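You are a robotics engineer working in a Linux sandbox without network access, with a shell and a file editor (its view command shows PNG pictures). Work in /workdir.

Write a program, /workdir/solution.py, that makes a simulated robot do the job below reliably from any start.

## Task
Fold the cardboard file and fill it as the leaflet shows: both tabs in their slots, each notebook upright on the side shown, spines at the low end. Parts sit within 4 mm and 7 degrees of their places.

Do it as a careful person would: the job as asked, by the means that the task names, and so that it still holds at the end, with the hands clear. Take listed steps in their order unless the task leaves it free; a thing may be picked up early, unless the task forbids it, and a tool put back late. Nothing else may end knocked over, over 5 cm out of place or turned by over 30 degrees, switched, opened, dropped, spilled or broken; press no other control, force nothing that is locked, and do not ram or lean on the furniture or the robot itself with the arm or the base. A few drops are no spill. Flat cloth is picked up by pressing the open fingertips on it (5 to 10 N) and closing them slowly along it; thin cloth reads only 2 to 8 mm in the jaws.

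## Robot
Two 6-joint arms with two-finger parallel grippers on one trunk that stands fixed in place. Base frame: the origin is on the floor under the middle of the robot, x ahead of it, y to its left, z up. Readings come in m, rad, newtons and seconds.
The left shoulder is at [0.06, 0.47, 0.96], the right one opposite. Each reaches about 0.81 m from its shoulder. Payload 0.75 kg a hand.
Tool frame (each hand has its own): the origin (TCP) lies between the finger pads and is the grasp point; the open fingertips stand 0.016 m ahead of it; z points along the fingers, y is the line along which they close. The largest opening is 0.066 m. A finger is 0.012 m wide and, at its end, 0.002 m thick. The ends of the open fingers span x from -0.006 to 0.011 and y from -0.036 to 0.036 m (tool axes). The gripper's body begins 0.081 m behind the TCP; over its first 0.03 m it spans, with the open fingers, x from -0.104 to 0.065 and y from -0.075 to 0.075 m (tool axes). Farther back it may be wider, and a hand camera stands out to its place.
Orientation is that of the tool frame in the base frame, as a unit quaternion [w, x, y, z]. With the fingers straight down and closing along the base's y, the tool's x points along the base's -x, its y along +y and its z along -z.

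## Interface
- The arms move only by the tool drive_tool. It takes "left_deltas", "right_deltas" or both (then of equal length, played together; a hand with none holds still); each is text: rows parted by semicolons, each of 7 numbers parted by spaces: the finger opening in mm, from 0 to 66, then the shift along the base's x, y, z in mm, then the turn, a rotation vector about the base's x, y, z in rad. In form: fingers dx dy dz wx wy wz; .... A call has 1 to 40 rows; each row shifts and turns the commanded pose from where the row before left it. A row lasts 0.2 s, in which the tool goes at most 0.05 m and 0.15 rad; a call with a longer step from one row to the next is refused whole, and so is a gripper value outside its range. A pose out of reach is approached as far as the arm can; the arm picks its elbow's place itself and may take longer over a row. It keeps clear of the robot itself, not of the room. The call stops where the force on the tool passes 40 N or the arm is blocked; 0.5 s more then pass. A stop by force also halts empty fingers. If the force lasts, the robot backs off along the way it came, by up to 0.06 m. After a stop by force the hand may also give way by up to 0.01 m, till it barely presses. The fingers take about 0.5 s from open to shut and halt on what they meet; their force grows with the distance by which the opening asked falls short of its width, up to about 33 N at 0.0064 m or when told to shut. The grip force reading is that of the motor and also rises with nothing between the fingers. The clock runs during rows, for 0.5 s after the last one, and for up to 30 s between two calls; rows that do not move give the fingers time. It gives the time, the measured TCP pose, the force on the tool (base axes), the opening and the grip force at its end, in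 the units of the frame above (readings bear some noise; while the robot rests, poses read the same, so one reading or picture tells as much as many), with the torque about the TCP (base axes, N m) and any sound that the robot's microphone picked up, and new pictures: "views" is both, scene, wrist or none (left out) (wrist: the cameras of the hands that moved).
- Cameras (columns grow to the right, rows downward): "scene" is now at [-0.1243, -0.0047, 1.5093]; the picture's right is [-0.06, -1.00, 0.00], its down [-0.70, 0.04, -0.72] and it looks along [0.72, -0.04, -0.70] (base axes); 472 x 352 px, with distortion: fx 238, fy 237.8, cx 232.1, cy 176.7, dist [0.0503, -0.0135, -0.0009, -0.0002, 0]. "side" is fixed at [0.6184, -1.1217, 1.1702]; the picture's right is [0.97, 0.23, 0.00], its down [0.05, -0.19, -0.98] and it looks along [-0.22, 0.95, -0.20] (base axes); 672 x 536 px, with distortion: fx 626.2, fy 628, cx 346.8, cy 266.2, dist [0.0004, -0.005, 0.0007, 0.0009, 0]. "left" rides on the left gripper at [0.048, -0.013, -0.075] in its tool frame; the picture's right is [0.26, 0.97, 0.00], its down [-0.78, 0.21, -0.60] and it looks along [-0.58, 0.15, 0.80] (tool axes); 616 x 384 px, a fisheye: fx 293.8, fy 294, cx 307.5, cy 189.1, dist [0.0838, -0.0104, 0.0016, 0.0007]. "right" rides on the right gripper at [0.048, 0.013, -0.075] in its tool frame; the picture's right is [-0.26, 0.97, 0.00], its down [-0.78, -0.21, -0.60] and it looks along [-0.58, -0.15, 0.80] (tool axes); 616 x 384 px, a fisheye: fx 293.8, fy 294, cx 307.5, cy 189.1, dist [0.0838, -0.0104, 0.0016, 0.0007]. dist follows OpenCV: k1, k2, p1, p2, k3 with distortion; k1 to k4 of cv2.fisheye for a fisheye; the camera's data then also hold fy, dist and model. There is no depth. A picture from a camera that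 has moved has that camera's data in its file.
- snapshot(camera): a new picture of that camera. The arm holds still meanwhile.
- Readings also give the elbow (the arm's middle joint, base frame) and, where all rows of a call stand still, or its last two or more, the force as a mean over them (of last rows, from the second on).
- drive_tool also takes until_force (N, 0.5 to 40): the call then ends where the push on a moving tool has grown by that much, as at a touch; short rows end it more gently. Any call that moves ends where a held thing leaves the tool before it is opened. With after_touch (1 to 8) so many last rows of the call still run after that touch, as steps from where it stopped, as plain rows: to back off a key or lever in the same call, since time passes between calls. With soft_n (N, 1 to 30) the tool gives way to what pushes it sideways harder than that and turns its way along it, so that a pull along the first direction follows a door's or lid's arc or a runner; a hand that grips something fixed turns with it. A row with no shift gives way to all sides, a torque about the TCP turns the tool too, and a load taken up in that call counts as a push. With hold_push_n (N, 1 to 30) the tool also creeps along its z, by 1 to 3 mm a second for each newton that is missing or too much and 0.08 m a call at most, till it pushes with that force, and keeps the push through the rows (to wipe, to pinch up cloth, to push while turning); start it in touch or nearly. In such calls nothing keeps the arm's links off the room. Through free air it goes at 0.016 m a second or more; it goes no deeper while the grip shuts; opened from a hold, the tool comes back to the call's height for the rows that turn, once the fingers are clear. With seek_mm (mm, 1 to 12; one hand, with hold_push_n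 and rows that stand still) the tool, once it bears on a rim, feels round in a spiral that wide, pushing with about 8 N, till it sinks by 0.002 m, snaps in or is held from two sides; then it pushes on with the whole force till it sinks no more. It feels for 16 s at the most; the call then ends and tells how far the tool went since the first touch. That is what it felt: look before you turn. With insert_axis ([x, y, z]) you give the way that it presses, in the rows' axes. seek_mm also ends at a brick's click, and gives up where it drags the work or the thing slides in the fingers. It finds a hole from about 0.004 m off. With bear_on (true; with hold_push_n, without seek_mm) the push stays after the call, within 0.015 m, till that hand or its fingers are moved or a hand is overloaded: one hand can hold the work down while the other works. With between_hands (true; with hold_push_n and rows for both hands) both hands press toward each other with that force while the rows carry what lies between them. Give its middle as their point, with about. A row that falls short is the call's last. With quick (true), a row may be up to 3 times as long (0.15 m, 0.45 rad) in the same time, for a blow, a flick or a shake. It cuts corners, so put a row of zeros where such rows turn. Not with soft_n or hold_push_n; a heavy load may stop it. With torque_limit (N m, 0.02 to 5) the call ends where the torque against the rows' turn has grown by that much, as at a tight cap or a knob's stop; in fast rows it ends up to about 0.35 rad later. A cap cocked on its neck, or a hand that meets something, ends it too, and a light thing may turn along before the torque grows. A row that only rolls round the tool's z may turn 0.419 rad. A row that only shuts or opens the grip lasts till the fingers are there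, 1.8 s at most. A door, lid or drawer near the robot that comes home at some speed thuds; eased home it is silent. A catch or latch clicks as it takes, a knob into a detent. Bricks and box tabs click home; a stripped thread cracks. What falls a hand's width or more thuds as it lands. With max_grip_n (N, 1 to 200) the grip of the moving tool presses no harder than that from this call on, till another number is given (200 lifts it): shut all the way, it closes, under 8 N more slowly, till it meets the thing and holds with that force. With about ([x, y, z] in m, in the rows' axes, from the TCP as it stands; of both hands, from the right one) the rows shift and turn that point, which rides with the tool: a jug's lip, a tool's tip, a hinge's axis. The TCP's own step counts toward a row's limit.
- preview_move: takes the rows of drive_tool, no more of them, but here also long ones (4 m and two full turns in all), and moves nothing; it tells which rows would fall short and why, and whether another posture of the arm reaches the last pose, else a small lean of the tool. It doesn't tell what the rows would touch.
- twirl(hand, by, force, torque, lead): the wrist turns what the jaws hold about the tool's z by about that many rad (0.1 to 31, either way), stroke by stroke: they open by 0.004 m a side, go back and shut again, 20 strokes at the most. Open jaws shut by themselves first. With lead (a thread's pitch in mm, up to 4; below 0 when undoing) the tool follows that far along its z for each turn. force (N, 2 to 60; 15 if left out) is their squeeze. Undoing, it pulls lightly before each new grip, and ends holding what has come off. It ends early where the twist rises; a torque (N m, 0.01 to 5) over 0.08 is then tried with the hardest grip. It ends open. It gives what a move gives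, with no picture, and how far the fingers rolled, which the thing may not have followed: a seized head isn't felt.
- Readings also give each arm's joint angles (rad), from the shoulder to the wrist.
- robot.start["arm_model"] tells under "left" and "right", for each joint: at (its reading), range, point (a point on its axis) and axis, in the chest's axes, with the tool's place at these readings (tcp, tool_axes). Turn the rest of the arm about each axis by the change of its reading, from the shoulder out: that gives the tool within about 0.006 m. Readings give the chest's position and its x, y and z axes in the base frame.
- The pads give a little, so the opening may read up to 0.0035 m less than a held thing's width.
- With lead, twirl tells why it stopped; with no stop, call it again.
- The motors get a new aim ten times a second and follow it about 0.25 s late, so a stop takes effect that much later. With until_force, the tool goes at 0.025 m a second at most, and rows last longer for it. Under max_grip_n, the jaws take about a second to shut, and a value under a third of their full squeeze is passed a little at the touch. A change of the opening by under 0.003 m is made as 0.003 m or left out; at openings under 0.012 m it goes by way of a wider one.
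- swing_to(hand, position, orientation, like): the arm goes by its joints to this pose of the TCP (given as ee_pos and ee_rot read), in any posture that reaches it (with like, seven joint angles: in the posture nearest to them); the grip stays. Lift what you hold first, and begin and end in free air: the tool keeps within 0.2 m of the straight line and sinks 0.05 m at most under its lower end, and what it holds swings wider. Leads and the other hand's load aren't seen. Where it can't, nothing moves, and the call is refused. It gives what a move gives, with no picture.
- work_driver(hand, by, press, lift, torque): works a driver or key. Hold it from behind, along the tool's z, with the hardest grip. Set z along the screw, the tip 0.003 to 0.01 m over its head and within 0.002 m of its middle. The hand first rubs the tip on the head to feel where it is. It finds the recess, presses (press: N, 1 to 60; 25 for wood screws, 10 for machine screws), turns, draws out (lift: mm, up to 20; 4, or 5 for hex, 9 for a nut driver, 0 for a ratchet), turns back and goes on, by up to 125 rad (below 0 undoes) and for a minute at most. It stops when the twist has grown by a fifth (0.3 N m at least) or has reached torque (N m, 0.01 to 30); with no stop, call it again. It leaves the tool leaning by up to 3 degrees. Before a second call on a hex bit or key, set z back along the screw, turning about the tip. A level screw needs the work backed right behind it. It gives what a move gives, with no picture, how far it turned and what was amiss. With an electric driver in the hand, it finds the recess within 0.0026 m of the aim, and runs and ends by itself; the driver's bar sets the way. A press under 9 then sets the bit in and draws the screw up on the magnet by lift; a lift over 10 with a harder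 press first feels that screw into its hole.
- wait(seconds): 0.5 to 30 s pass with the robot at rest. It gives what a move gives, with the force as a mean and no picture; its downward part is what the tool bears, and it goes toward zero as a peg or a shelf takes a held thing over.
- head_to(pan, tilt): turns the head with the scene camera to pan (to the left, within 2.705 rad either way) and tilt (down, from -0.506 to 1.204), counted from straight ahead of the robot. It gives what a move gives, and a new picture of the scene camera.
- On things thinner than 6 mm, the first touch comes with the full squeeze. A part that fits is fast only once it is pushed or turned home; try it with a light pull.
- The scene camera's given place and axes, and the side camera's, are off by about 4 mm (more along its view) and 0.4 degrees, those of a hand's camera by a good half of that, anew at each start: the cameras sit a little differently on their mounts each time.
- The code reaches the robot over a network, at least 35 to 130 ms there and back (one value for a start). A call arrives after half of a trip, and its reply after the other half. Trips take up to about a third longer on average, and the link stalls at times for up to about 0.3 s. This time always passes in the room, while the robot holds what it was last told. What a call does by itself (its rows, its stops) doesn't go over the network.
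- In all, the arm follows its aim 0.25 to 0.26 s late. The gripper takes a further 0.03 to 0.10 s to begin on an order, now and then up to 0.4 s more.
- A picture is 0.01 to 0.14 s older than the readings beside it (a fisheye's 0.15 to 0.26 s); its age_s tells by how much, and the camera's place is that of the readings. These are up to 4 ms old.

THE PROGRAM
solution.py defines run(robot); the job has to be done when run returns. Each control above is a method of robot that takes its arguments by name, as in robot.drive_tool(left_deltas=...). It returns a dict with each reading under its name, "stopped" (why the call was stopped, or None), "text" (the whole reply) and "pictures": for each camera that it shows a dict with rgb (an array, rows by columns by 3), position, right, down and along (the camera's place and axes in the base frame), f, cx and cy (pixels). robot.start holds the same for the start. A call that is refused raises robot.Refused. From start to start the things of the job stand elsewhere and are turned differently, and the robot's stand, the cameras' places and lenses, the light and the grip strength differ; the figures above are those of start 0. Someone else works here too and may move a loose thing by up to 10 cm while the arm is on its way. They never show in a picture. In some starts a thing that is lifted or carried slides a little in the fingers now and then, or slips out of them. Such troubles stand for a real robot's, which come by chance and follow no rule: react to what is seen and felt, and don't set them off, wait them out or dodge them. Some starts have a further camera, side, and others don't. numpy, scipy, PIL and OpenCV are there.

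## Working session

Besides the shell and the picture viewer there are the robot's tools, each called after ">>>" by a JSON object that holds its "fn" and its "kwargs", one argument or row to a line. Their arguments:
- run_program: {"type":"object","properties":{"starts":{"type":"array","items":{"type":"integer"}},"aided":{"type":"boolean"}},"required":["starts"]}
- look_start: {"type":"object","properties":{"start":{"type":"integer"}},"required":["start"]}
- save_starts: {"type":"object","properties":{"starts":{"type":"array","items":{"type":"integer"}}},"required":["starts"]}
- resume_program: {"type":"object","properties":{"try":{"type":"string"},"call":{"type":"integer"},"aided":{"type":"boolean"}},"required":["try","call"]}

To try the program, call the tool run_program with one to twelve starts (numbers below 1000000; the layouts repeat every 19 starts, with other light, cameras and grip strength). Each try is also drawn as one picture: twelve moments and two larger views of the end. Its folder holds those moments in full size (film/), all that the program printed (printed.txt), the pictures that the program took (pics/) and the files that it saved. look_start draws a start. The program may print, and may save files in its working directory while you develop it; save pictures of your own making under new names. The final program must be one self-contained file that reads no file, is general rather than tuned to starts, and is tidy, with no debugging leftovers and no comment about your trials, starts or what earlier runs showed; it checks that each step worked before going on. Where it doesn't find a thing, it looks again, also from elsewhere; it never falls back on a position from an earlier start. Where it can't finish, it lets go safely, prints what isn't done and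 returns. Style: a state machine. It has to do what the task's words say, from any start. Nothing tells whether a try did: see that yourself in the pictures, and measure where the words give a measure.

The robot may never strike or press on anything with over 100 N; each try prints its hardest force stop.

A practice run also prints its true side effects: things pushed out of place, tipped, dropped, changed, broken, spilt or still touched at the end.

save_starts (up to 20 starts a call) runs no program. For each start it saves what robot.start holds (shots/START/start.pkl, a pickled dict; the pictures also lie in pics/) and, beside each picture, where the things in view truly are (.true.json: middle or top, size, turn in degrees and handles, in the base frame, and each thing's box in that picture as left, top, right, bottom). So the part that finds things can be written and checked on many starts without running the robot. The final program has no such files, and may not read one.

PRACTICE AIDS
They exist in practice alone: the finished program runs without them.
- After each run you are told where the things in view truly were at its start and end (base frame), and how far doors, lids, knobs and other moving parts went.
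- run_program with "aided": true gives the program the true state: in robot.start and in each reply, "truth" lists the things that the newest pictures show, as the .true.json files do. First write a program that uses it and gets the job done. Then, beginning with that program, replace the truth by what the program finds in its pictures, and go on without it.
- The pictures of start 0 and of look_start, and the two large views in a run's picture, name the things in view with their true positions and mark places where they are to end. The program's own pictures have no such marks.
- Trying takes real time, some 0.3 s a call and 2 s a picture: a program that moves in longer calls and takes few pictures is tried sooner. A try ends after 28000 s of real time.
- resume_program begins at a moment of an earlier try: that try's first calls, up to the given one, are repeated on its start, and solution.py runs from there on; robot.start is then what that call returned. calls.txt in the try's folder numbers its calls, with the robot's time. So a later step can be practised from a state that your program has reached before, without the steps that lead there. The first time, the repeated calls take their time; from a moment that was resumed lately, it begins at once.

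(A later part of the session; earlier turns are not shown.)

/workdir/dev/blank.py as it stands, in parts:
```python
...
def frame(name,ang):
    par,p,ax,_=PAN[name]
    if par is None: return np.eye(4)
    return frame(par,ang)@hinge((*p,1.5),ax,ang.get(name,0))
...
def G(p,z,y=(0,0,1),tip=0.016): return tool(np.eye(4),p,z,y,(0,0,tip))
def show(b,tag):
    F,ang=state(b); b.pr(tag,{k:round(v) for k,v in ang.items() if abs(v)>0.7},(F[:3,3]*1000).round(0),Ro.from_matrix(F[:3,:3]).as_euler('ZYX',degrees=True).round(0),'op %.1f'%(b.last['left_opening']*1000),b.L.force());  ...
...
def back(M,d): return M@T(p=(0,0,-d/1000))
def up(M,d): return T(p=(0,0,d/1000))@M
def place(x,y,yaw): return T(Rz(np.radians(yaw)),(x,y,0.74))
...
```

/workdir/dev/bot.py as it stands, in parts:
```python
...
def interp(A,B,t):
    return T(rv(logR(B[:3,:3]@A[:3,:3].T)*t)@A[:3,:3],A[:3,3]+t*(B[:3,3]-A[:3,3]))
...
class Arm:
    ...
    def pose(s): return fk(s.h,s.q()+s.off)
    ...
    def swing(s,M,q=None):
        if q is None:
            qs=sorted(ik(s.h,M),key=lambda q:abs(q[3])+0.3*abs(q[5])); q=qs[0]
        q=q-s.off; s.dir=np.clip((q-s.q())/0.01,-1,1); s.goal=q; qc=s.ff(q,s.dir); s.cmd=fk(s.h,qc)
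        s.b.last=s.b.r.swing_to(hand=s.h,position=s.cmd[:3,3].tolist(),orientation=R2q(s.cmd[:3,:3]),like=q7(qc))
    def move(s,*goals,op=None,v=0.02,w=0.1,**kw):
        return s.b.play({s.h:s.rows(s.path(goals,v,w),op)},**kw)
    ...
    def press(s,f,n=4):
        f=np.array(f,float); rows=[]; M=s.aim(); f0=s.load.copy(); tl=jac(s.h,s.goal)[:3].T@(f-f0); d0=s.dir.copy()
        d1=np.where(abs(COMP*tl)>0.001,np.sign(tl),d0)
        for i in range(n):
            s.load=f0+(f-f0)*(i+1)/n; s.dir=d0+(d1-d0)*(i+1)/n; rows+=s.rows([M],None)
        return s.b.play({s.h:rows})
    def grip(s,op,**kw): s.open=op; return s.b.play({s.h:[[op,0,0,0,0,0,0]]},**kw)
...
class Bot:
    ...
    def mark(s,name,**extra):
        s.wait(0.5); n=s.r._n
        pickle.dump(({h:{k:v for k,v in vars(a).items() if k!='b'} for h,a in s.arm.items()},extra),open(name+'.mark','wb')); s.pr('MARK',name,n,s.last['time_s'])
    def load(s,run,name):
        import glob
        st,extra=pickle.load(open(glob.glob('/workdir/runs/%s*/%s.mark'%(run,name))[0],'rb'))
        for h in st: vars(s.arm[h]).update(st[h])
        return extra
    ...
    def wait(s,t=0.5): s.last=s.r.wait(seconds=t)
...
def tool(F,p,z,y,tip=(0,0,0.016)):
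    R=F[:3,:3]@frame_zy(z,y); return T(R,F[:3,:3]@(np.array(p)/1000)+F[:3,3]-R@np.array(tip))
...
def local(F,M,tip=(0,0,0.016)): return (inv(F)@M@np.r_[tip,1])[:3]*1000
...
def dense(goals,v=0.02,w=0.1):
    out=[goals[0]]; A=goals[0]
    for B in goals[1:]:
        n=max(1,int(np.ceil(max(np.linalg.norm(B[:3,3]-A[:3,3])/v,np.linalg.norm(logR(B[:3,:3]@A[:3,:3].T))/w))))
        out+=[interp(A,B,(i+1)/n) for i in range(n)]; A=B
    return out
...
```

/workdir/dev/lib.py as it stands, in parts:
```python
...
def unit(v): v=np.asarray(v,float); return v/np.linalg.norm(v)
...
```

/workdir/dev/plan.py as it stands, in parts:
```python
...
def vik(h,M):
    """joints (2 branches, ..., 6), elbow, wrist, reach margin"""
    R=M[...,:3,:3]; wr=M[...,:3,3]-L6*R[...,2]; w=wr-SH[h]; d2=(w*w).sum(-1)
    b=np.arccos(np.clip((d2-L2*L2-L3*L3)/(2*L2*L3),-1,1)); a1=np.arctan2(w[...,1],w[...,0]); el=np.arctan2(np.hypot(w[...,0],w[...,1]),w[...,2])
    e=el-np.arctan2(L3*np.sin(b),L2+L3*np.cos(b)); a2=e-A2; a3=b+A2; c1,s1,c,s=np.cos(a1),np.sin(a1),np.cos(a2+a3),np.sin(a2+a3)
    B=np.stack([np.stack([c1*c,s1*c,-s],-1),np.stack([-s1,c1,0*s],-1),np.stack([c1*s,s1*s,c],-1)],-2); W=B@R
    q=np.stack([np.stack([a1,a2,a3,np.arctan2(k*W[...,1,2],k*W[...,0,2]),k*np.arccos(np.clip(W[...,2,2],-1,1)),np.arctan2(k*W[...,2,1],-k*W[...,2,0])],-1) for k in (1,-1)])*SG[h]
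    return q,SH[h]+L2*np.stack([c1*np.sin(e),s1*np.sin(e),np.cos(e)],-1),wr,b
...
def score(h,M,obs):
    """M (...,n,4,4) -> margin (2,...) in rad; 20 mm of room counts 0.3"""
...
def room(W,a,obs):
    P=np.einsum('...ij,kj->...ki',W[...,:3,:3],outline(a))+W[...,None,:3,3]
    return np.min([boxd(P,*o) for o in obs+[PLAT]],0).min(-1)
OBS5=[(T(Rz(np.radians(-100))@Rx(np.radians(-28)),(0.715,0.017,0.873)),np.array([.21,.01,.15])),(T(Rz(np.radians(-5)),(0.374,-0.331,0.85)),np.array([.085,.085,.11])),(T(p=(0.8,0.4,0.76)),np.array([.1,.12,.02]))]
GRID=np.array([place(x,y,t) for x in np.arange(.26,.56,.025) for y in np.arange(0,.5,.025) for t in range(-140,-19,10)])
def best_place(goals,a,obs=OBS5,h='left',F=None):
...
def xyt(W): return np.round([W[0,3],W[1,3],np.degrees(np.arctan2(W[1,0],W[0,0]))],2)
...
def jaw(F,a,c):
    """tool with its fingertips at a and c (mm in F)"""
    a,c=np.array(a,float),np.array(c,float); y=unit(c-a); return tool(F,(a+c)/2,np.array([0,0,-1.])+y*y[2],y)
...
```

```bash
cd /workdir; cat > dev/ops.py <<'E'
from plan import *
Z=np.array([0,0,1.]); I4=np.eye(4)
def cs(e): return np.array([np.cos(np.radians(e)),np.sin(np.radians(e))])
def gp(q,gam): return G((*q,1.5),(*cs(gam),0))
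class Op(list):
    """steps in the blank's frame"""
    def go(s,*poses,**kw): s.append(('go',poses,kw)); return s
    def do(s,what,*a,**kw): s.append((what,a,kw)); return s
    def poses(s): return [M for k,p,_ in s if k=='go' for M in p]
def fit(h,Ws,op,obs):
    path=np.array(dense(op.poses(),0.04,0.2)); out=[]
    for X in (I4,FLIP):
        m,t,q=score(h,Ws[:,None]@(path@X),obs); out.append(np.minimum(m,0.1+30*t))
    return np.array(out)
def play(b,F,op,obs=OBS5,verbose=True):
    L=b.L; s=fit('left',F[None],op,obs)[...,0]; f,k=np.unravel_index(s.argmax(),s.shape); X=FLIP if f else I4
    b.pr('margin %.2f'%s.max(),f,k); M=F@op.poses()[0]@X; L.swing(M,vik('left',M)[0][k])
    for what,a,kw in op:
        if what=='go': L.move(*[F@M@X for M in a],**kw)
        elif what=='press': L.press(F[:3,:3]@np.array(a[0],float))
        elif what=='ease': L.load[:]=0
        elif what=='grip': L.grip(*a,**kw)
        elif what=='wait': b.wait(*a)
        elif what=='show' and verbose: show(b,'  '+a[0])
        elif what=='loosen': L.move(up(L.aim(),5),op=min(66,b.last['left_opening']*1000+8))
    return show(b,'done')
def dragop(x=0):
    P=lambda z:tool(I4,(x,0,z),(0,0,-1),(1,0,0)); return P
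def bring(b,F,a,W,obs=OBS5):
    P=dragop(); D=inv(F)@W; op=Op().go(P(90),op=60).go(P(15)).go(P(4),v=0.004).do('press',(0,0,-8)).go(D@P(4),v=0.012,w=0.06).do('ease').go(D@P(90))
    return play(b,F,op,obs)
def perform(b,F,a,make,obs=OBS5,need=0.22,verbose=True):
    op=make(a); m=fit('left',F[None],op,obs).max()
    if m<need:
        Ws=GRID[room(GRID,a,obs)>0.025]; s=fit('left',Ws,op,obs).max((0,1))
        c=np.minimum(s,0.4)-0.5*np.linalg.norm(Ws[:,:3,3]-F[:3,3],axis=1)-0.1*np.linalg.norm(Ws[:,:3,0]-F[:3,0],axis=1); W=Ws[c.argmax()]
        b.pr('move %.2f ->'%m,xyt(W),'%.2f'%s[c.argmax()],(s>0.25).sum()); F,a=bring(b,F,a,W,obs); op=make(a)
    return play(b,F,op,obs,verbose)
def hook(s,e1=55,press=20,grip=12,gap=6,dz=1.5):
    u=np.array([-1.,0,0]); H=np.array([-94,58*s,0.]); r=27.4; d=30
    A=H-d*u+3*Z; c=lambda e,g=0:H+(r+g)*(cs(e)[0]*u+cs(e)[1]*Z); P=lambda e,g=0:up(jaw(I4,A,c(e,g)),dz)
    return (Op().go(up(P(0),70),op=d+r+gap).go(up(P(0,gap),12)).go(P(0,gap),v=0.004).do('press',(0,0,-press)).do('grip',0,max_grip_n=grip)
      .go(*[P(e) for e in np.linspace(0,e1,5)[1:]],w=0.05).do('wait',1.5).do('ease').do('loosen').go(up(P(e1),70)))
def rollside(a,s,r1=50):
    n='fs'[s>0]+'s'; a0=a.get(n,0); J=jaw(I4,(-106,30*s,4),(-106,92*s,1.5)); P=lambda r:up(frame(n,{n:r})@J,1.5)
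    return (Op().go(up(P(a0),70),op=62).go(up(P(a0),25)).go(P(a0),v=0.005).do('press',(0,0,-8)).do('grip',0,max_grip_n=20)
      .go(*[P(r) for r in np.linspace(a0,r1,6)],w=0.06).do('show','rolled').do('wait',1.5).go(P(35),P(22),w=0.08).do('ease').go(up(P(22),4),op=64).go(back(up(P(22),4),70)))
def take(a,name,edge,gam,t0,w=24,depth=20,zmin=3):
    """slide the lower finger under the panel's edge like a ramp, and shut on it"""
    M=frame(name,{**a,name:t0})@gp(edge,gam); n=M[:3,1]*np.sign(M[2,1]); z=M[:3,2]; h=unit(z*[1,1,0])
    c=pt(frame(name,a),(*edge,0))/1000; d=np.clip((c[2]-zmin/1000-0.002*n[2])/-z[2],0.002,depth/1000)
    U=lambda o:T(M[:3,:3],c+z*(d-0.016)+n*o/2000+0.002*h); U0=T(p=-0.027*h)@U(w); ws=np.linspace(w,2,5)[1:]
    op=Op().go(up(U0,60),op=w).go(U0).go(U(w),v=0.008).go(*[U(o) for o in ws],op=ws,v=1,max_grip_n=200).do('grip',0).do('show','grip %.0f'%(d*1000))
    return op,gp(np.array(edge)+1000*d*cs(gam),gam)
def fold(a,name,edge,gam,t0,t1,depth=20,then=None):
    op,g=take(a,name,edge,gam,t0,depth=depth); P=lambda t:frame(name,{**a,name:t})@g; rel=0.58*t1
    op.go(*[P(t) for t in np.linspace(t0,t1,8)]).do('show','fold').do('wait',1.5).go(*[P(t) for t in np.linspace(t1,rel,5)])
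    if then: then(op,P(rel))
    return op.do('grip',20).go(back(P(rel),depth+25),up(back(P(rel),depth+25),40))
def ear(a,s,e,t1=100):
    n='fs'[s>0]+'s'+'lt'[e>0]+'e'; gam=(180+20*s) if e>0 else -20*s
    return fold(a,n,(121.4*e,(62 if e<0 else 105)*s),gam,45,t1)
def side(a,s,x,gam,t1=110,then=None):
    y=min(152.7,89.3+(x+94)*63.4/152.5); return fold(a,'fs'[s>0]+'s',(x,y*s),gam,48,t1,35,then)
if __name__=='__main__':
    a=dict(fs=22,ss=22,fsle=28,ssle=28); ops={}
    for s in (1,-1):
        ops['hook%d'%s]=hook(s); ops['roll%d'%s]=rollside(dict(),s)
        for e in (-1,1): ops['ear%d %d'%(s,e)]=ear(a,s,e)
        for x in (-50,70):
            for g in (-35,0,35): ops['side%d %d %d'%(s,x,g)]=side(a,s,x,-90*s+g)
    Ws=GRID[room(GRID,a,OBS5)>0.025]; print(len(Ws)); S={}
    for k,op in ops.items():
        s=fit('left',Ws,op,OBS5).max((0,1)); S[k]=s; print(k,(s>0.22).sum(),round(s.max(),2),xyt(Ws[s.argmax()]),np.round(fit('left',place(.38,.29,-90)[None],op,OBS5).max(),2))
E
cd dev; time python3 ops.py
```

```text
811
hook1 669 0.68 [  0.39   0.45 -90.  ] 0.63
roll1 302 0.62 [  0.36   0.1  -60.  ] -1.0
ear1 -1 491 0.6 [  0.41   0.22 -80.  ] 0.57
ear1 1 124 0.58 [   0.49    0.48 -140.  ] -0.25
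side1 -50 -35 44 0.3 [  0.34   0.43 -60.  ] -0.06
side1 -50 0 128 0.52 [  0.44   0.32 -20.  ] 0.07
side1 -50 35 169 0.42 [  0.39   0.43 -50.  ] 0.19
side1 70 -35 0 0.2 [   0.49    0.48 -140.  ] -0.26
side1 70 0 1 0.23 [  0.44   0.32 -20.  ] -0.25
side1 70 35 42 0.33 [  0.34   0.45 -60.  ] -0.01
hook-1 764 0.69 [   0.44    0.22 -120.  ] 0.43
roll-1 428 0.61 [  0.41   0.18 -30.  ] 0.39
ear-1 -1 559 0.66 [  0.49   0.35 -80.  ] 0.53
ear-1 1 415 0.69 [   0.51    0.48 -110.  ] 0.38
side-1 -50 -35 347 0.48 [   0.39    0.35 -110.  ] -0.37
side-1 -50 0 213 0.64 [  0.44   0.4  -30.  ] -0.49
side-1 -50 35 408 0.48 [  0.39   0.38 -50.  ] -0.22
side-1 70 -35 276 0.6 [   0.46    0.48 -130.  ] -0.79
side-1 70 0 141 0.72 [  0.39   0.48 -40.  ] -0.75
side-1 70 35 189 0.57 [  0.36   0.48 -50.  ] -0.79
real	0m7.782s
user	0m7.272s
sys	0m0.644s
```

```bash
cd /workdir; cat dev/top.py dev/geo.py dev/fit0.py; python3 dev/top.py; python3 -c "
from PIL import Image; print(Image.open('/workdir/dev/a.png').size)"
```

```text
import sys; sys.path.insert(0,'/workdir/dev')
from geo import *
from lib import *
ims=[]
for s in range(19):
    d=pickle.load(open(f'/workdir/shots/{s}/start.pkl','rb')); p=d['pictures']['scene']
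    k=0.0042; xs=np.arange(1.0,0,-k); ys=np.arange(0.8,-0.55,-k); X,Y=np.meshgrid(xs,ys,indexing='ij')
    uv=project(p,np.stack([X,Y,X*0+0.74],-1)).astype(np.float32); im=cv2.remap(p['rgb'][...,::-1].copy(),uv[...,0],uv[...,1],cv2.INTER_LINEAR)
    px=lambda x,y:(int((0.8-y)/k),int((1.0-x)/k))
    for h in SH: cv2.circle(im,px(*SH[h][:2]),int(0.6/k),(0,255,0) if h=='left' else (0,0,255),1)
    cv2.putText(im,str(s),(3,14),0,0.55,(0,255,255),2); ims.append(im)
    th=truth(s); f=lambda n:(np.round(th[n]['centre'][:2],2).tolist(),round(th[n]['yaw'])) if n in th else None
    print(s,f('cardboard file'),f('file leaflet'),f('orange notebook'),f('green notebook'),'side' in d['pictures'])
ims.append(ims[0]*0)
cv2.imwrite('/workdir/dev/a.png',np.vstack([np.hstack(ims[i:i+5]) for i in range(0,20,5)]))
import pickle,json,glob
import numpy as np, cv2
from collections import defaultdict
from PIL import Image
def truth(s):
    th={}
    for f in glob.glob(f'/workdir/shots/{s}/pics/*.true.json'):
        for t in json.load(open(f))['things']: th[t['name']]=t
    return th
def project(pic,P):
    P=np.asarray(P,float); sh=P.shape[:-1]; P=P.reshape(-1,3)
    R=np.array([pic['right'],pic['down'],pic['along']]); Q=(P-np.array(pic['position']))@R.T
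    d=pic['dist']
    if pic['model']=='fisheye':
        r=np.hypot(Q[:,0],Q[:,1]); th=np.arctan2(r,Q[:,2]); t2=th*th
        td=th*(1+t2*(d[0]+t2*(d[1]+t2*(d[2]+t2*d[3])))); s=td/np.maximum(r,1e-9)
        x,y=Q[:,0]*s,Q[:,1]*s
    else:
        a,b=Q[:,0]/Q[:,2],Q[:,1]/Q[:,2]; r2=a*a+b*b; k=1+r2*(d[0]+r2*(d[1]+r2*d[4]))
        x=a*k+2*d[2]*a*b+d[3]*(r2+2*a*a); y=b*k+d[2]*(r2+2*b*b)+2*d[3]*a*b
    return np.stack([pic['f']*x+pic['cx'],pic['fy']*y+pic['cy']],-1).reshape(*sh,2)
if __name__=='__main__':
    acc=defaultdict(list)
    for s in range(19):
        th=truth(s); f=th['cardboard file']
        y=np.radians(f['yaw']); 
        if 'cardboard file tall inner wall' in th and 'cardboard file low inner wall' in th:
            a=np.array(th['cardboard file tall inner wall']['handles'][0])-np.array(th['cardboard file low inner wall']['handles'][0]); y=np.arctan2(a[1],a[0])
        R=np.array([[np.cos(y),np.sin(y),0],[-np.sin(y),np.cos(y),0],[0,0,1]])
        for n,t in th.items():
            if n.startswith('cardboard file '):
                for k in ['centre','pivot']: acc[n,k].append(R@(np.array(t[k])-f['centre']))
                acc[n,'axis'].append(R@np.array(t['axis'])/1000)
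                if 'handles' in t: acc[n,'h'].append(R@(np.array(t['handles'][0])-f['centre']))
    for k in sorted(acc): print(k,np.round(np.mean(acc[k],0)*1000,1),np.round(np.std(acc[k],0)*1000,1))
import sys; sys.path.insert(0,'/workdir/dev')
from bot import *
from geo import project
import cv2
from scipy.ndimage import map_coordinates, gaussian_filter
from scipy.optimize import least_squares
HALF=np.array([(-218.8,13),(-218.8,26),(-162,26),(-155.4,28.5),(-155.4,33),(-121,33),(-120.5,72),(-94,85),(60,151),(94,151),(120.5,138),(121,33),(218.1,33),(218.1,28.5),(225,26),(343.6,26),(343.6,13)])
def samples(half,step=4):
    P=[];N=[];I=[]
    for s in (1,-1):
        for i,(a,b) in enumerate(zip(half[:-1],half[1:])):
            L=np.linalg.norm(b-a)
            if L<9: continue
            n=np.array([-(b-a)[1],(b-a)[0]])/L
            for t in np.arange(3,L-2.9,step): P.append((a+(b-a)*t/L)*[1,s]); N.append(n*[1,s]); I.append(i)
    P=np.array(P)/1000; N=np.array(N)
    return np.c_[P,np.full(len(P),0.0015)],np.c_[N,np.zeros(len(N))],np.array(I)
def camT(p): return T(np.array([p['right'],p['down'],p['along']]).T,p['position'])
def proj(p,C,P):
    q=dict(p); q['position']=C[:3,3]; q['right'],q['down'],q['along']=C[:3,:3].T; return project(q,P)
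def se(x): return T(rv(x[3:]),x[:3])
def feat(rgb):
    L=np.log(rgb.astype(np.float32)+8); return L.mean(2)+1.5*(L[...,0]-L[...,2]), rgb.max(2).astype(np.float32)
def fit(p,C,half=HALF):
    F,V=feat(p['rgb']); F=gaussian_filter(F,0.7); P,N,I=samples(half)
    dark=cv2.dilate((gaussian_filter(V,1)<85).astype(np.uint8),np.ones((7,7)))
    F2=gaussian_filter(F,1.5)
    def get(A,uv,o=1): return map_coordinates(A,[uv[...,1],uv[...,0]],order=o,cval=np.nan if o else 1)
    best=[]
    for a in np.radians(np.arange(-6,7,1.5)):
      for dx in np.arange(-.04,.041,.005):
        dy=np.arange(-.04,.041,.005); sh=np.c_[dy*0+dx,dy,dy*0][:,None]
        Pa=P[::3]@Rz(a).T+sh; Na=N[::3]@Rz(a).T
        ui,uo=proj(p,C,Pa-.005*Na),proj(p,C,Pa+.005*Na)
        d=np.clip(np.nan_to_num(get(F2,ui)-get(F2,uo)),-.3,.3)*(get(dark,ui,0)==0)*(get(dark,uo,0)==0)
        k=d.sum(1).argmax(); best.append((d.sum(1)[k],a,dx,dy[k]))
    _,a,dx,dy=max(best); C=inv(T(Rz(a),[dx,dy,0]))@C
    for rng in (12,8,5,3,3):
        uv=proj(p,C,P); n=proj(p,C,P+N*1e-4)-uv; t=proj(p,C,P+np.cross([0,0,1],N)*1e-4)-uv
        nn=np.c_[-t[:,1],t[:,0]]; nn*=np.sign((nn*n).sum(1))[:,None]/np.linalg.norm(nn,axis=1)[:,None]
        s=np.arange(-rng,rng+.01,.25); U=uv[:,None]+s[None,:,None]*nn[:,None]
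        g=get(F,U-nn[:,None]*.75)-get(F,U+nn[:,None]*.75); g[get(dark,U,0)>0]=np.nan
        ok=~np.isnan(g).any(1); g=np.nan_to_num(g); k=g.argmax(1); ok&=(g.max(1)>0.06)&(k>0)&(k<len(s)-1)
        m=U[np.arange(len(P)),k]
        r=least_squares(lambda x:((proj(p,C@se(x),P[ok])-m[ok])*nn[ok]).sum(1),np.zeros(6),loss='cauchy',f_scale=max(.5,rng/6),x_scale=[.001]*3+[.003]*3)
        C=C@se(r.x)
    return C,ok,r.fun,m,nn
def file_true(th):
    loc={'':(0,0),' first side':(11.5,-81.6),' second side':(11.5,81.6),' tall inner wall':(284.3,0),' low inner wall':(-190.5,0),' tall outer wall':(157.8,0),' low outer wall':(-126.6,0),' tall wall top':(221.8,0),' low wall top':(-159,0),
     ' first side tall ear':(107.3,-89.9),' second side tall ear':(107.3,89.9),' first side low ear':(-107.3,-58.5),' second side low ear':(-107.3,58.5)}
    A=np.array([complex(*v)/1000 for k,v in loc.items() if 'cardboard file'+k in th]); B=np.array([complex(*th['cardboard file'+k]['centre'][:2]) for k in loc if 'cardboard file'+k in th])
    r=np.sum((B-B.mean())*np.conj(A-A.mean())); r/=abs(r); t=B.mean()-r*A.mean()
    return T(Rz(np.angle(r)),[t.real,t.imag,0.7413])
if __name__=='__main__':
    log,shots,st=pickle.load(open(sys.argv[1]+'/log.pkl','rb'))
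    F=file_true({t['name']:t for t in st['truth']}); out=[]; res=[]; print(shots[1][1].keys(), shots[1][1]['text'])
    for cam,r in shots:
        if cam not in SH: continue
        p=r['pictures'][cam]; M=camT(p)@inv(camT(st['pictures'][cam]))@pose(st,cam); r[cam+'_ee_pos']=M[:3,3]; r[cam+'_ee_rot']=R2q(M[:3,:3]); r[cam+'_joint angles']=q7([q for q in ik(cam,M) if q[4]>0][0]); C0=inv(F)@camT(p); C,ok,e,m,nn=fit(p,C0)
        Mt=F@C@inv(camT(p))@pose(r,cam); D=diff(Mt,pose(r,cam)); R=pose(r,cam)[:3,:3]
        print(cam,ok.sum(),np.median(abs(e)).round(2),D,R.T@D[:3],R.T@D[3:],q6(r[cam+'_joint angles']))
        out.append((cam,r,C,ok,m,nn))
    pickle.dump((F,out),open(sys.argv[1]+'/fits.pkl','wb'))
0 ([0.37, 0.17], -71) ([0.64, 0.36], -46) ([0.64, -0.19], 75) ([0.71, -0.21], 75) True
1 ([0.35, 0.13], -70) ([0.63, 0.28], -44) ([0.68, -0.12], 15) ([0.7, -0.19], 15) True
2 ([0.44, 0.31], -102) None ([0.47, -0.11], 20) ([0.49, -0.17], 20) True
3 ([0.37, 0.34], -88) ([0.64, 0.28], -72) ([0.36, -0.11], 34) ([0.4, -0.17], 34) True
4 ([0.42, 0.3], -108) None ([0.38, -0.11], -25) ([0.35, -0.18], -25) True
5 ([0.42, 0.11], -96) None ([0.38, -0.3], -5) ([0.37, -0.37], -5) True
6 ([0.44, 0.36], -109) None ([0.39, -0.09], -34) ([0.35, -0.15], -34) True
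7 ([0.38, 0.31], -78) ([0.65, 0.25], -85) ([0.41, -0.1], -30) ([0.38, -0.16], -30) True
8 ([0.31, 0.16], -50) ([0.6, 0.36], -54) ([0.62, -0.1], 55) ([0.68, -0.15], 55) True
9 ([0.35, 0.27], -73) ([0.64, 0.4], -46) ([0.61, -0.06], 23) ([0.64, -0.13], 23) True
10 ([0.52, 0.28], -122) None ([0.42, -0.14], 24) ([0.45, -0.21], 24) True
11 ([0.37, 0.31], -109) ([0.66, 0.27], -81) ([0.43, -0.08], -30) ([0.39, -0.15], -30) True
12 ([0.37, 0.28], -107) None ([0.34, -0.14], 1) ([0.34, -0.21], 1) True
13 ([0.4, 0.19], -73) None ([0.69, -0.12], 24) ([0.72, -0.19], 24) True
14 ([0.36, 0.25], -67) ([0.64, 0.37], -36) ([0.62, -0.12], 39) ([0.67, -0.18], 39) True
15 ([0.36, 0.37], -85) ([0.65, 0.28], -97) ([0.4, -0.1], 6) ([0.4, -0.17], 6) True
16 ([0.36, 0.27], -39) ([0.6, 0.39], -40) ([0.58, -0.05], 62) ([0.64, -0.08], 62) True
17 ([0.48, 0.32], -85) None ([0.46, -0.08], -27) ([0.43, -0.14], -27) True
18 ([0.41, 0.31], -118) ([0.68, 0.22], -83) ([0.37, -0.15], 11) ([0.38, -0.22], 11) True
(1610, 956)
```

View /workdir/dev/a.png

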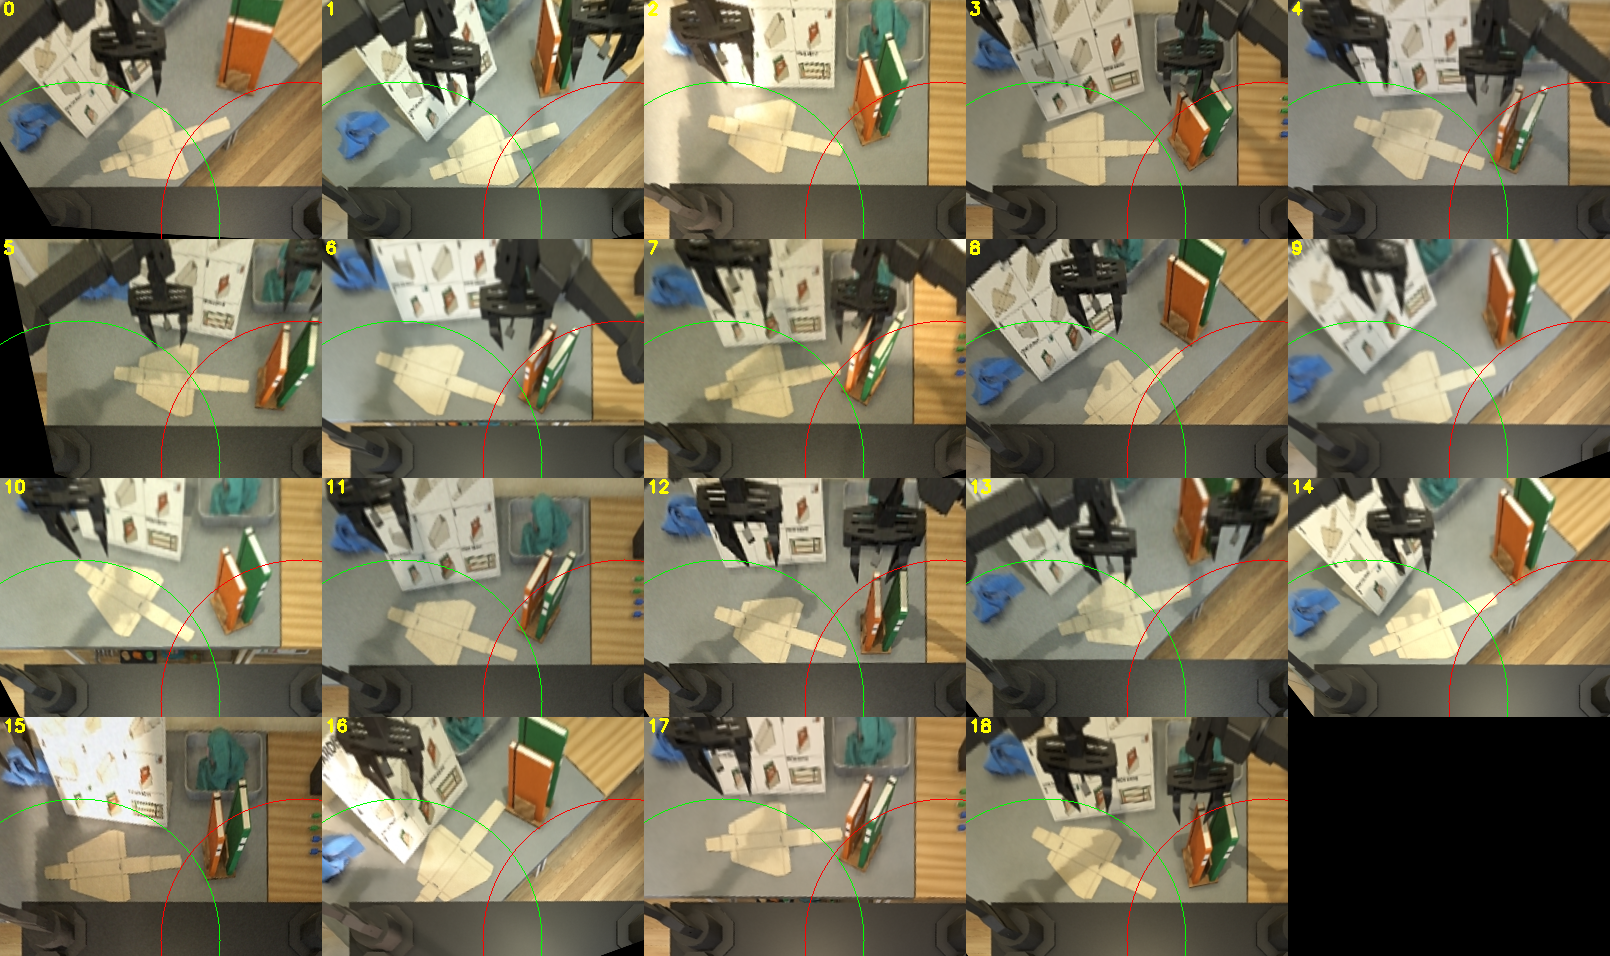

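```bash
cd /workdir/dev; python3 - <<'E'
import re
s=open('ops.py').read()
i=s.index('def take('); j=s.index('def fold(')
s=s[:i]+'''def take(a,name,edge,gam,t0,w=24,depth=20,zmin=3):
    """slide the lower finger under the panel's edge like a ramp, and shut on it while raising it to t0"""
    M=frame(name,{**a,name:t0})@gp(edge,gam); sg=np.sign(M[:3,1]@frame(name,{**a,name:t0})[:3,2]); n=M[:3,1]*sg; z=M[:3,2]; h=unit(z*[1,1,0]); a0=a.get(name,0)
    c=lambda t:pt(frame(name,{**a,name:t}),(*edge,0))/1000; d=np.clip((c(a0)[2]-zmin/1000-0.002*n[2])/-z[2],0.002,depth/1000)
    w=max(w,1000*d*np.tan(np.radians(t0-a0))+12)
    U=lambda t,o:T(M[:3,:3],c(t)+z*(d-0.016)+n*o/2000); U0=T(p=-0.025*h)@U(a0,w)
    ts=np.linspace(a0,t0,5); ws=1000*d*np.tan(np.radians(t0-ts))+np.array([3,2,1,0,0])
    op=Op().go(up(U0,60),op=w).go(U0).go(U(a0,w),v=0.008).go(U(a0,ws[0]),op=ws[0],v=1,max_grip_n=200).go(*[U(t,max(o,3)) for t,o in zip(ts[1:],ws[1:])],op=ws[1:],v=1).do('grip',0).do('show','grip %.0f'%(d*1000))
    return op,gp(np.array(edge)+1000*d*cs(gam),gam)
'''+s[j:]
s=s.replace("def side(a,s,x,gam,t1=110,then=None):","def side(a,s,x,gam,t1=110,then=None,t0=62):").replace("gam,48,t1,35,then)","gam,t0,t1,22,then)")
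s=s.replace("for g in (-35,0,35): ops['side%d %d %d'%(s,x,g)]=side(a,s,x,-90*s+g)","for g in (-20,0,20):\n              for t0 in (60,70): ops['side%d %d %d %d'%(s,x,g,t0)]=side(a,s,x,-90*s+g,t0=t0)")
open('ops.py','w').write(s)
E
python3 ops.py
```

```text
811
hook1 669 0.68 [  0.39   0.45 -90.  ] 0.63
roll1 302 0.62 [  0.36   0.1  -60.  ] -1.0
ear1 -1 492 0.6 [  0.41   0.25 -80.  ] 0.57
ear1 1 131 0.6 [   0.49    0.48 -140.  ] -0.25
side1 -50 -20 60 185 0.48 [  0.34   0.4  -60.  ] 0.17
side1 -50 -20 70 314 0.57 [  0.34   0.43 -60.  ] 0.32
side1 -50 0 60 225 0.63 [  0.44   0.32 -20.  ] 0.25
side1 -50 0 70 349 0.7 [  0.44   0.32 -20.  ] 0.33
side1 -50 20 60 156 0.52 [  0.39   0.   -40.  ] 0.28
side1 -50 20 70 253 0.54 [  0.36   0.   -50.  ] 0.28
side1 70 -20 60 11 0.28 [   0.41    0.48 -120.  ] -0.25
side1 70 -20 70 83 0.41 [   0.36    0.48 -100.  ] -0.25
side1 70 0 60 60 0.35 [  0.34   0.4  -60.  ] -0.25
side1 70 0 70 154 0.47 [  0.34   0.43 -60.  ] 0.07
side1 70 20 60 126 0.52 [  0.44   0.32 -20.  ] 0.07
side1 70 20 70 232 0.58 [  0.44   0.32 -20.  ] 0.27
hook-1 764 0.69 [   0.44    0.22 -120.  ] 0.43
roll-1 428 0.61 [  0.41   0.18 -30.  ] 0.39
ear-1 -1 559 0.67 [  0.46   0.28 -90.  ] 0.53
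ear-1 1 443 0.7 [   0.54    0.43 -120.  ] 0.39
side-1 -50 -20 60 326 0.63 [   0.41    0.45 -110.  ] -0.31
side-1 -50 -20 70 361 0.68 [   0.39    0.48 -110.  ] -0.05
side-1 -50 0 60 237 0.73 [  0.46   0.38 -30.  ] -0.42
side-1 -50 0 70 271 0.75 [  0.44   0.32 -30.  ] -0.15
side-1 -50 20 60 343 0.67 [  0.39   0.48 -40.  ] -0.31
side-1 -50 20 70 420 0.72 [  0.41   0.4  -60.  ] -0.05
side-1 70 -20 60 221 0.69 [   0.46    0.48 -130.  ] -1.0
side-1 70 -20 70 266 0.69 [   0.46    0.48 -130.  ] -1.0
side-1 70 0 60 160 0.75 [  0.39   0.48 -40.  ] -0.24
side-1 70 0 70 214 0.73 [  0.39   0.38 -50.  ] -0.01
side-1 70 20 60 212 0.72 [  0.36   0.48 -50.  ] -0.31
side-1 70 20 70 269 0.72 [  0.36   0.48 -50.  ] -0.09
```

```bash
cd /workdir; sed -i 's/for y in np.arange(0,.5,.025)/for y in np.arange(0.1,.43,.025)/' dev/plan.py; cat > solution.py <<'E'
import sys; sys.path.insert(0,'/workdir/dev')
from ops import *
def run(robot):
    b=Bot(robot,OFF5); L,R=b.L,b.R
    b.load('033','flat'); F,a=show(b,'begin')
    for s in (-1,1):
        F,a=perform(b,F,a,lambda a:hook(s)); F,a=perform(b,F,a,lambda a:rollside(a,s))
    b.mark('rolled')
    for s,e in ((-1,-1),(1,-1),(-1,1),(1,1)):
        F,a=perform(b,F,a,lambda a:ear(a,s,e))
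    b.mark('ears')
E
```

```text
(no output)
```

>>> {"fn": "resume_program", "kwargs": {
  "try": "033_start5",
  "call": 10,
  "aided": true
}}

```text
start 5: the program crashed; ended at 211 s after 136 calls; force stops 1, the hardest at 40 N; side effects: none; picture: runs/042_start5/film.png
truly, at the start (base frame, m): cardboard file middle [0.419, 0.108, 0.741], turned -96.0 degrees; orange notebook middle [0.377, -0.295, 0.842], turned -5.0 degrees; green notebook middle [0.371, -0.367, 0.855], turned -5.0 degrees; cardboard file first side middle [0.337, 0.104, 0.741], turned to -0.0 degrees (shut 90.0, open 0.0); cardboard file first side tall ear middle [0.319, 0.01, 0.741], turned to 0.0 degrees (shut 90.0, open 0.0); cardboard file tall outer wall middle [0.403, -0.049, 0.741], turned to 0.0 degrees (shut 90.0, open 0.0); notebook rack middle [0.374, -0.331, 0.775], turned -95.0 degrees; cardboard file second side middle [0.499, 0.088, 0.741], turned to -0.0 degrees (shut 90.0, open 0.0); cardboard file first side low ear middle [0.372, 0.22, 0.741], turned to 0.0 degrees (shut 90.0, open 0.0); cardboard file second side tall ear middle [0.498, -0.008, 0.741], turned to 0.0 degrees (shut 90.0, open 0.0); cardboard file tall wall top middle [0.397, -0.113, 0.741], turned to -0.0 degrees (shut 90.0, open 0.0); cardboard file low outer wall middle [0.432, 0.234, 0.741], turned to 0.0 degrees (shut 90.0, open 0.0); cardboard file tall inner wall middle [0.391, -0.175, 0.741], turned to -0.0 degrees (shut 90.0, open 0.0); cardboard file second side low ear middle [0.488, 0.209, 0.741], turned to 0.0 degrees (shut 90.0, open 0.0); cardboard file low wall top middle [0.435, 0.266, 0.741], turned to -0.0 degrees (shut 90.0, open 0.0); cardboard file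 low inner wall middle [0.438, 0.297, 0.741], turned to -0.0 degrees (shut 90.0, open 0.0)
truly, at the end (base frame, m): cardboard file middle [0.492, 0.401, 0.741], turned -106.0 degrees; orange notebook middle [0.377, -0.295, 0.842], turned -5.0 degrees; green notebook middle [0.371, -0.367, 0.855], turned -5.0 degrees; cardboard file first side middle [0.411, 0.413, 0.742], turned to 0.0 degrees (shut 90.0, open 0.0); cardboard file first side low ear middle [0.466, 0.519, 0.746], turned to 19.7 degrees (shut 90.0, open 0.0); cardboard file second side middle [0.567, 0.367, 0.742], turned to 0.0 degrees (shut 90.0, open 0.0); cardboard file low outer wall middle [0.528, 0.522, 0.742], turned to 0.0 degrees (shut 90.0, open 0.0); cardboard file second side low ear middle [0.578, 0.486, 0.746], turned to 17.8 degrees (shut 90.0, open 0.0); cardboard file low wall top middle [0.537, 0.553, 0.742], turned to 0.4 degrees (shut 90.0, open 0.0); cardboard file first side tall ear middle [0.376, 0.323, 0.742], turned to 0.8 degrees (shut 90.0, open 0.0); cardboard file second side tall ear middle [0.548, 0.272, 0.742], turned to 0.2 degrees (shut 90.0, open 0.0); cardboard file low inner wall middle [0.546, 0.584, 0.742], turned to 0.2 degrees (shut 90.0, open 0.0); cardboard file tall outer wall middle [0.448, 0.249, 0.742], turned to 0.0 degrees (shut 90.0, open 0.0); cardboard file tall wall top middle [0.43, 0.188, 0.742], turned to 0.0 degrees (shut 90.0, open 0.0); notebook rack middle [0.374, -0.331, 0.775], turned -95.0 degrees; cardboard file tall inner wall middle [0.412, 0.128, 0.742], turned to -0.0 degrees (shut 90.0, open 0.0)
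truly, parts that move: cardboard file first side turns from 90 (shut) to 0 (open) degrees: -0 at the start, -0 to 0.4 on the way, 0 at the end; cardboard file first side tall ear turns from 90 (shut) to 0 (open) degrees: 0 at the start, -0.1 to 0.8 on the way, 0.8 at the end; cardboard file tall outer wall turns from 90 (shut) to 0 (open) degrees: 0 at the start, -0.9 to 0 on the way, 0 at the end; cardboard file second side turns from 90 (shut) to 0 (open) degrees: -0 at the start, -0 to 0.6 on the way, 0 at the end; cardboard file first side low ear turns from 90 (shut) to 0 (open) degrees: 0 at the start, 0 to 52.3 on the way, 19.7 at the end; cardboard file second side tall ear turns from 90 (shut) to 0 (open) degrees: 0 at the start, 0 to 0.2 on the way, 0.2 at the end; cardboard file tall wall top turns from 90 (shut) to 0 (open) degrees: -0 at the start, -0 to 0.1 on the way, 0 at the end; cardboard file low outer wall turns from 90 (shut) to 0 (open) degrees: 0 at the start, 0 to 0.3 on the way, 0 at the end
Traceback (most recent call last):
  File "solution.py", line 10, in run
    F,a=perform(b,F,a,lambda a:ear(a,s,e))
        ~~~~~~~^^^^^^^^^^^^^^^^^^^^^^^^^^^
  File "/workdir/dev/ops.py", line 38, in perform
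    return play(b,F,op,obs,verbose)
  File "/workdir/dev/ops.py", line 17, in play
    b.pr('margin %.2f'%s.max(),f,k); M=F@op.poses()[0]@X; L.swing(M,vik('left',M)[0][k])
                                                          ~~~~~~~^^^^^^^^^^^^^^^^^^^^^^^
  File "/workdir/dev/bot.py", line 41, in swing
    s.b.last=s.b.r.swing_to(hand=s.h,position=s.cmd[:3,3].tolist(),orientation=R2q(s.cmd[:3,:3]),like=q7(qc))
             ~~~~~~~~~~~~~~^^^^^^^^^^^^^^^^^^^^^^^^^^^^^^^^^^^^^^^^^^^^^^^^^^^^^^^^^^^^^^^^^^^^^^^^^^^^^^^^^^
Refused: it found no way there; nothing moved
```

```bash
cd /workdir; dev/o; grep wait runs/042*/calls.txt | tr '\n' ' '
```

```text
/workdir/runs/042_start5
begin {} [381. 287. 740.] [-89.   0.  -0.] op 65.6 [-0.2 -0.4 -4.5]
margin 0.43 0 0
done {'fsle': 25} [380. 288. 740.] [-89.  -0.  -0.] op 54.4 [-0.9  1.7 -4.5]
margin 0.39 0 0
  TEXT ['stopped in row 12 (left hand): the held thing left the tool; the commanded pose is now the measured one']
  rolled {'fsle': 25} [381. 289. 740.] [-79.   0.  -0.] op 3.7 [0.5 0.3 0.1]
done {'fsle': 20} [381. 289. 740.] [-79.   0.  -0.] op 63.9 [-1.1 -0.4 -4.5]
margin 0.61 0 0
done {'ssle': 23, 'fsle': 20} [381. 287. 740.] [-78.   0.   0.] op 51.7 [-1.7  1.3 -3.6]
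move -1.00 -> [  0.41   0.22 -70.  ] 0.40 193
margin 0.62 0 0
done {'ssle': 23, 'fsle': 20} [410. 234. 740.] [-76.   0.   0.] op 59.8 [-1.1  0.7 -3.9]
margin 0.33 0 0
  TEXT ['stopped in row 11 (left hand): the held thing left the tool; the commanded pose is now the measured one']
  rolled {'ssle': 16, 'fsle': 20} [412. 236. 740.] [-80.   0.   0.] op 10.2 [0.  0.5 0.4]
done {'ssle': 18, 'fsle': 20} [416. 237. 740.] [-81.   0.   0.] op 63.6 [ 5.8 -1.6 -3.5]
MARK rolled 59 101.7
move -1.00 -> [   0.49    0.12 -120.  ] 0.39 57
margin 0.28 1 0
done {'ssle': 18, 'fsle': 20} [481. 143. 740.] [-96.   0.  -0.] op 59.8 [-1.4 -0.2 -2.7]
margin -1.00 0 0
  TEXT ['stopped in row 4 (left hand): the force on the tool passed its limit at 40 N (the readings are from after the stop); the commanded pose is now the measured one']
  grip 8 {'ssle': 18, 'fsle': 20} [481. 137. 740.] [-96.  -0.   0.] op 0.0 [ 3.4 -0.6 -5.7]
  TEXT ['left hand out of reach, approached as far as the arm can: row 10 (row 10: joint 6 at its end (1 is at the shoulder); short by 0.014 m and 0.087 rad)']
  fold {'ssle': 18, 'fsle': 20} [481. 137. 740.] [-96.  -0.   0.] op 0.0 [-1.4  0.7 -1.5]
done {'ssle': 18, 'fsle': 20} [481. 137. 740.] [-96.  -0.   0.] op 20.1 [ 3.4 -0.8 -3.8]
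move -0.25 -> [  0.36   0.15 -90.  ] 0.42 243
margin 0.33 0 0
done {'ssle': 18, 'fsle': 20} [377. 153. 740.] [-84.  -0.   0.] op 59.8 [-0.9  2.4 -5.8]
margin 0.42 1 0
  grip 6 {'ssle': 18, 'fsle': 20} [378. 144. 740.] [-83.  -0.   0.] op 0.0 [ 1.6 -0.9 -4.2]
  fold {'ssle': 18, 'fsle': 20} [378. 144. 740.] [-83.  -0.   0.] op 0.0 [-6.9  4.9  2.2]
done {'ssle': 18, 'fsle': 20} [378. 144. 740.] [-83.  -0.   0.] op 20.1 [-1.8 -0.6 -4. ]
move -0.27 -> [  0.39   0.32 -80.  ] 0.30 36
margin 0.56 1 0
done {'ssle': 18, 'fsle': 20} [386. 303. 740.] [-84.  -0.  -0.] op 59.8 [-1.6  1.6 -3.2]
margin 0.23 0 0
  grip 2 {'ssle': 18, 'fsle': 20, 'tow': -1} [385. 314. 744.] [-85.  -1.  -2.] op 0.0 [ 1.7 -8.8 -3.8]
  fold {'ssle': 18, 'fsle': 20, 'fste': 1} [385. 314. 740.] [-85.  -0.   0.] op 0.0 [ 2.2 -5.9 -4.3]
done {'ssle': 18, 'fsle': 20, 'fste': 1} [385. 314. 740.] [-85.  -0.   0.] op 20.1 [-0.4  2.3 -4.4]
move -0.27 -> [   0.49    0.42 -140.  ] 0.29 1
margin 0.62 1 0
done {'ssle': 18, 'fsle': 20, 'fste': 1} [492. 401. 740.] [-106.   -0.   -0.] op 59.8 [-0.3  0.  -4.5]
margin -0.27 0 0
           ~~~~~~~~~~~~^^
Refused: it found no way there; nothing moved
10 12.7 s wait 19 31.1 s wait 31 47.2 s wait 43 68.5 s wait 63 96.6 s wait 68 101.7 s wait 87 128.3 s wait 110 162.4 s wait 133 193.8 s wait 
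```

```bash
cd /workdir; python3 - <<'E'
s=open('dev/ops.py').read()
i=s.index('def rollside('); j=s.index('def take(')
s=s[:i]+'''def rollside(a,s,r1=52,x=-102):
    n='fs'[s>0]+'s'; a0=a.get(n,0); J=jaw(I4,(x,29*s,4),(x,93*s,1.5)); P=lambda r:up(frame(n,{n:r})@J,1)
    return (Op().go(up(P(a0),70),op=64).go(up(P(a0),25)).go(P(a0),v=0.005).do('show','down').do('grip',0,max_grip_n=18).do('show','pinched')
      .go(*[P(r) for r in np.linspace(a0,r1,6)],w=0.06).do('show','rolled').do('wait',1.5).go(P(35),P(22),w=0.08).go(up(P(22),4),op=64).go(back(up(P(22),4),70)))
'''+s[j:]
s=s.replace("elif what=='show' and verbose: show(b,'  '+a[0])","elif what=='show' and verbose: F2,_=show(b,'  '+a[0]); b.pr('      tip',local(F2,L.pose()).round(1),'err',L.err().round(1))")
i=s.index('def dragop('); j=s.index('def perform(')
s=s[:i]+'''def bring(b,F,a,W,obs=OBS5):
    D=inv(F)@W; ops=[]
    for x in (-185,260):
        P=lambda z:tool(I4,(x,0,z),(0,0,-1),(0,1,0))
        ops.append(Op().go(P(70),op=66).go(P(12)).go(P(1),v=0.004).do('grip',0,max_grip_n=22).go(P(5),*[up(interp(I4,D,t)@P(5),0) for t in (.25,.5,.75,1)],D@P(2),v=0.015,w=0.08).do('grip',66).go(D@P(70)))
    return play(b,F,max(ops,key=lambda op:min(fit('left',F[None],op,obs).max(),0.3)),obs)
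'''+s[j:]
s=s.replace("b.pr('move %.2f ->'%m,xyt(W),'%.2f'%s[c.argmax()],(s>0.25).sum()); F,a=bring(b,F,a,W,obs); op=make(a)","b.pr('move %.2f ->'%m,xyt(W),'%.2f'%s[c.argmax()],(s>0.25).sum()); F,a=bring(b,F,a,W,obs); op=make(a)\n    if fit('left',F[None],op,obs).max()<0.05: raise RuntimeError('no room')")
open('dev/ops.py','w').write(s)
E
cat > solution.py <<'E'
import sys; sys.path.insert(0,'/workdir/dev')
from ops import *
def run(robot):
    b=Bot(robot,OFF5); L,R=b.L,b.R
    b.load('033','flat'); F,a=show(b,'begin')
    for s in (-1,1):
        F,a=perform(b,F,a,lambda a:hook(s,65)); F,a=perform(b,F,a,lambda a:rollside(a,s))
    b.mark('rolled')
    if min(a['fs'],a['ss'])<15: return
    for s,e in ((-1,-1),(1,-1),(-1,1),(1,1)):
        F,a=perform(b,F,a,lambda a:ear(a,s,e))
    b.mark('ears')
E
```

```text
(no output)
```

>>> {"fn": "resume_program", "kwargs": {
  "try": "033_start5",
  "call": 10,
  "aided": true
}}

```text
start 5: the program ran to its end; ended at 105 s after 61 calls; force stops 0; side effects: none; picture: runs/043_start5/film.png
truly, at the start (base frame, m): cardboard file middle [0.419, 0.108, 0.741], turned -96.0 degrees; orange notebook middle [0.377, -0.295, 0.842], turned -5.0 degrees; green notebook middle [0.371, -0.367, 0.855], turned -5.0 degrees; cardboard file first side middle [0.337, 0.104, 0.741], turned to -0.0 degrees (shut 90.0, open 0.0); cardboard file first side tall ear middle [0.319, 0.01, 0.741], turned to 0.0 degrees (shut 90.0, open 0.0); cardboard file tall outer wall middle [0.403, -0.049, 0.741], turned to 0.0 degrees (shut 90.0, open 0.0); notebook rack middle [0.374, -0.331, 0.775], turned -95.0 degrees; cardboard file second side middle [0.499, 0.088, 0.741], turned to -0.0 degrees (shut 90.0,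 open 0.0); cardboard file first side low ear middle [0.372, 0.22, 0.741], turned to 0.0 degrees (shut 90.0, open 0.0); cardboard file second side tall ear middle [0.498, -0.008, 0.741], turned to 0.0 degrees (shut 90.0, open 0.0); cardboard file tall wall top middle [0.397, -0.113, 0.741], turned to -0.0 degrees (shut 90.0, open 0.0); cardboard file low outer wall middle [0.432, 0.234, 0.741], turned to 0.0 degrees (shut 90.0, open 0.0); cardboard file tall inner wall middle [0.391, -0.175, 0.741], turned to -0.0 degrees (shut 90.0, open 0.0); cardboard file second side low ear middle [0.488, 0.209, 0.741], turned to 0.0 degrees (shut 90.0, open 0.0); cardboard file low wall top middle [0.435, 0.266, 0.741], turned to -0.0 degrees (shut 90.0, open 0.0); cardboard file low inner wall middle [0.438, 0.297, 0.741], turned to -0.0 degrees (shut 90.0, open 0.0)
truly, at the end (base frame, m): cardboard file middle [0.399, 0.22, 0.741], turned -74.0 degrees; orange notebook middle [0.377, -0.295, 0.842], turned -5.0 degrees; green notebook middle [0.371, -0.367, 0.855], turned -5.0 degrees; cardboard file second side low ear middle [0.426, 0.338, 0.747], turned to 22.1 degrees (shut 90.0, open 0.0); cardboard file low outer wall middle [0.365, 0.342, 0.742], turned to 0.0 degrees (shut 90.0, open 0.0); cardboard file low wall top middle [0.356, 0.373, 0.742], turned to 0.2 degrees (shut 90.0, open 0.0); cardboard file first side low ear middle [0.317, 0.306, 0.756], turned to 31.0 degrees (shut 90.0, open 0.0); cardboard file low inner wall middle [0.347, 0.403, 0.742], turned to -0.0 degrees (shut 90.0, open 0.0); cardboard file second side middle [0.481, 0.231, 0.742], turned to 0.0 degrees (shut 90.0, open 0.0); cardboard file first side middle [0.326, 0.187, 0.756], turned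 to 16.3 degrees (shut 90.0, open 0.0); cardboard file second side tall ear middle [0.515, 0.141, 0.742], turned to 0.7 degrees (shut 90.0, open 0.0); cardboard file first side tall ear middle [0.345, 0.092, 0.758], turned to 0.0 degrees (shut 90.0, open 0.0); notebook rack middle [0.374, -0.331, 0.775], turned -95.0 degrees; cardboard file tall outer wall middle [0.443, 0.068, 0.741], turned to -0.0 degrees (shut 90.0, open 0.0); cardboard file tall wall top middle [0.46, 0.007, 0.742], turned to 0.0 degrees (shut 90.0, open 0.0); cardboard file tall inner wall middle [0.477, -0.054, 0.742], turned to -0.0 degrees (shut 90.0, open 0.0)
truly, parts that move: cardboard file first side turns from 90 (shut) to 0 (open) degrees: -0 at the start, -0 to 38.4 on the way, 16.3 at the end; cardboard file first side tall ear turns from 90 (shut) to 0 (open) degrees: 0 at the start, 0 to 0 on the way, 0 at the end; cardboard file tall outer wall turns from 90 (shut) to 0 (open) degrees: 0 at the start, -0.1 to 0.4 on the way, -0 at the end; cardboard file second side turns from 90 (shut) to 0 (open) degrees: -0 at the start, -0.1 to 3.4 on the way, 0 at the end; cardboard file first side low ear turns from 90 (shut) to 0 (open) degrees: 0 at the start, 0 to 62.1 on the way, 31 at the end; cardboard file second side tall ear turns from 90 (shut) to 0 (open) degrees: 0 at the start, 0 to 0.7 on the way, 0.7 at the end; cardboard file tall wall top turns from 90 (shut) to 0 (open) degrees: -0 at the start, -0 to -0 on the way, 0 at the end; cardboard file low outer wall turns from 90 (shut) to 0 (open) degrees: 0 at the start, -2 to 0.7 on the way, 0 at the end
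```

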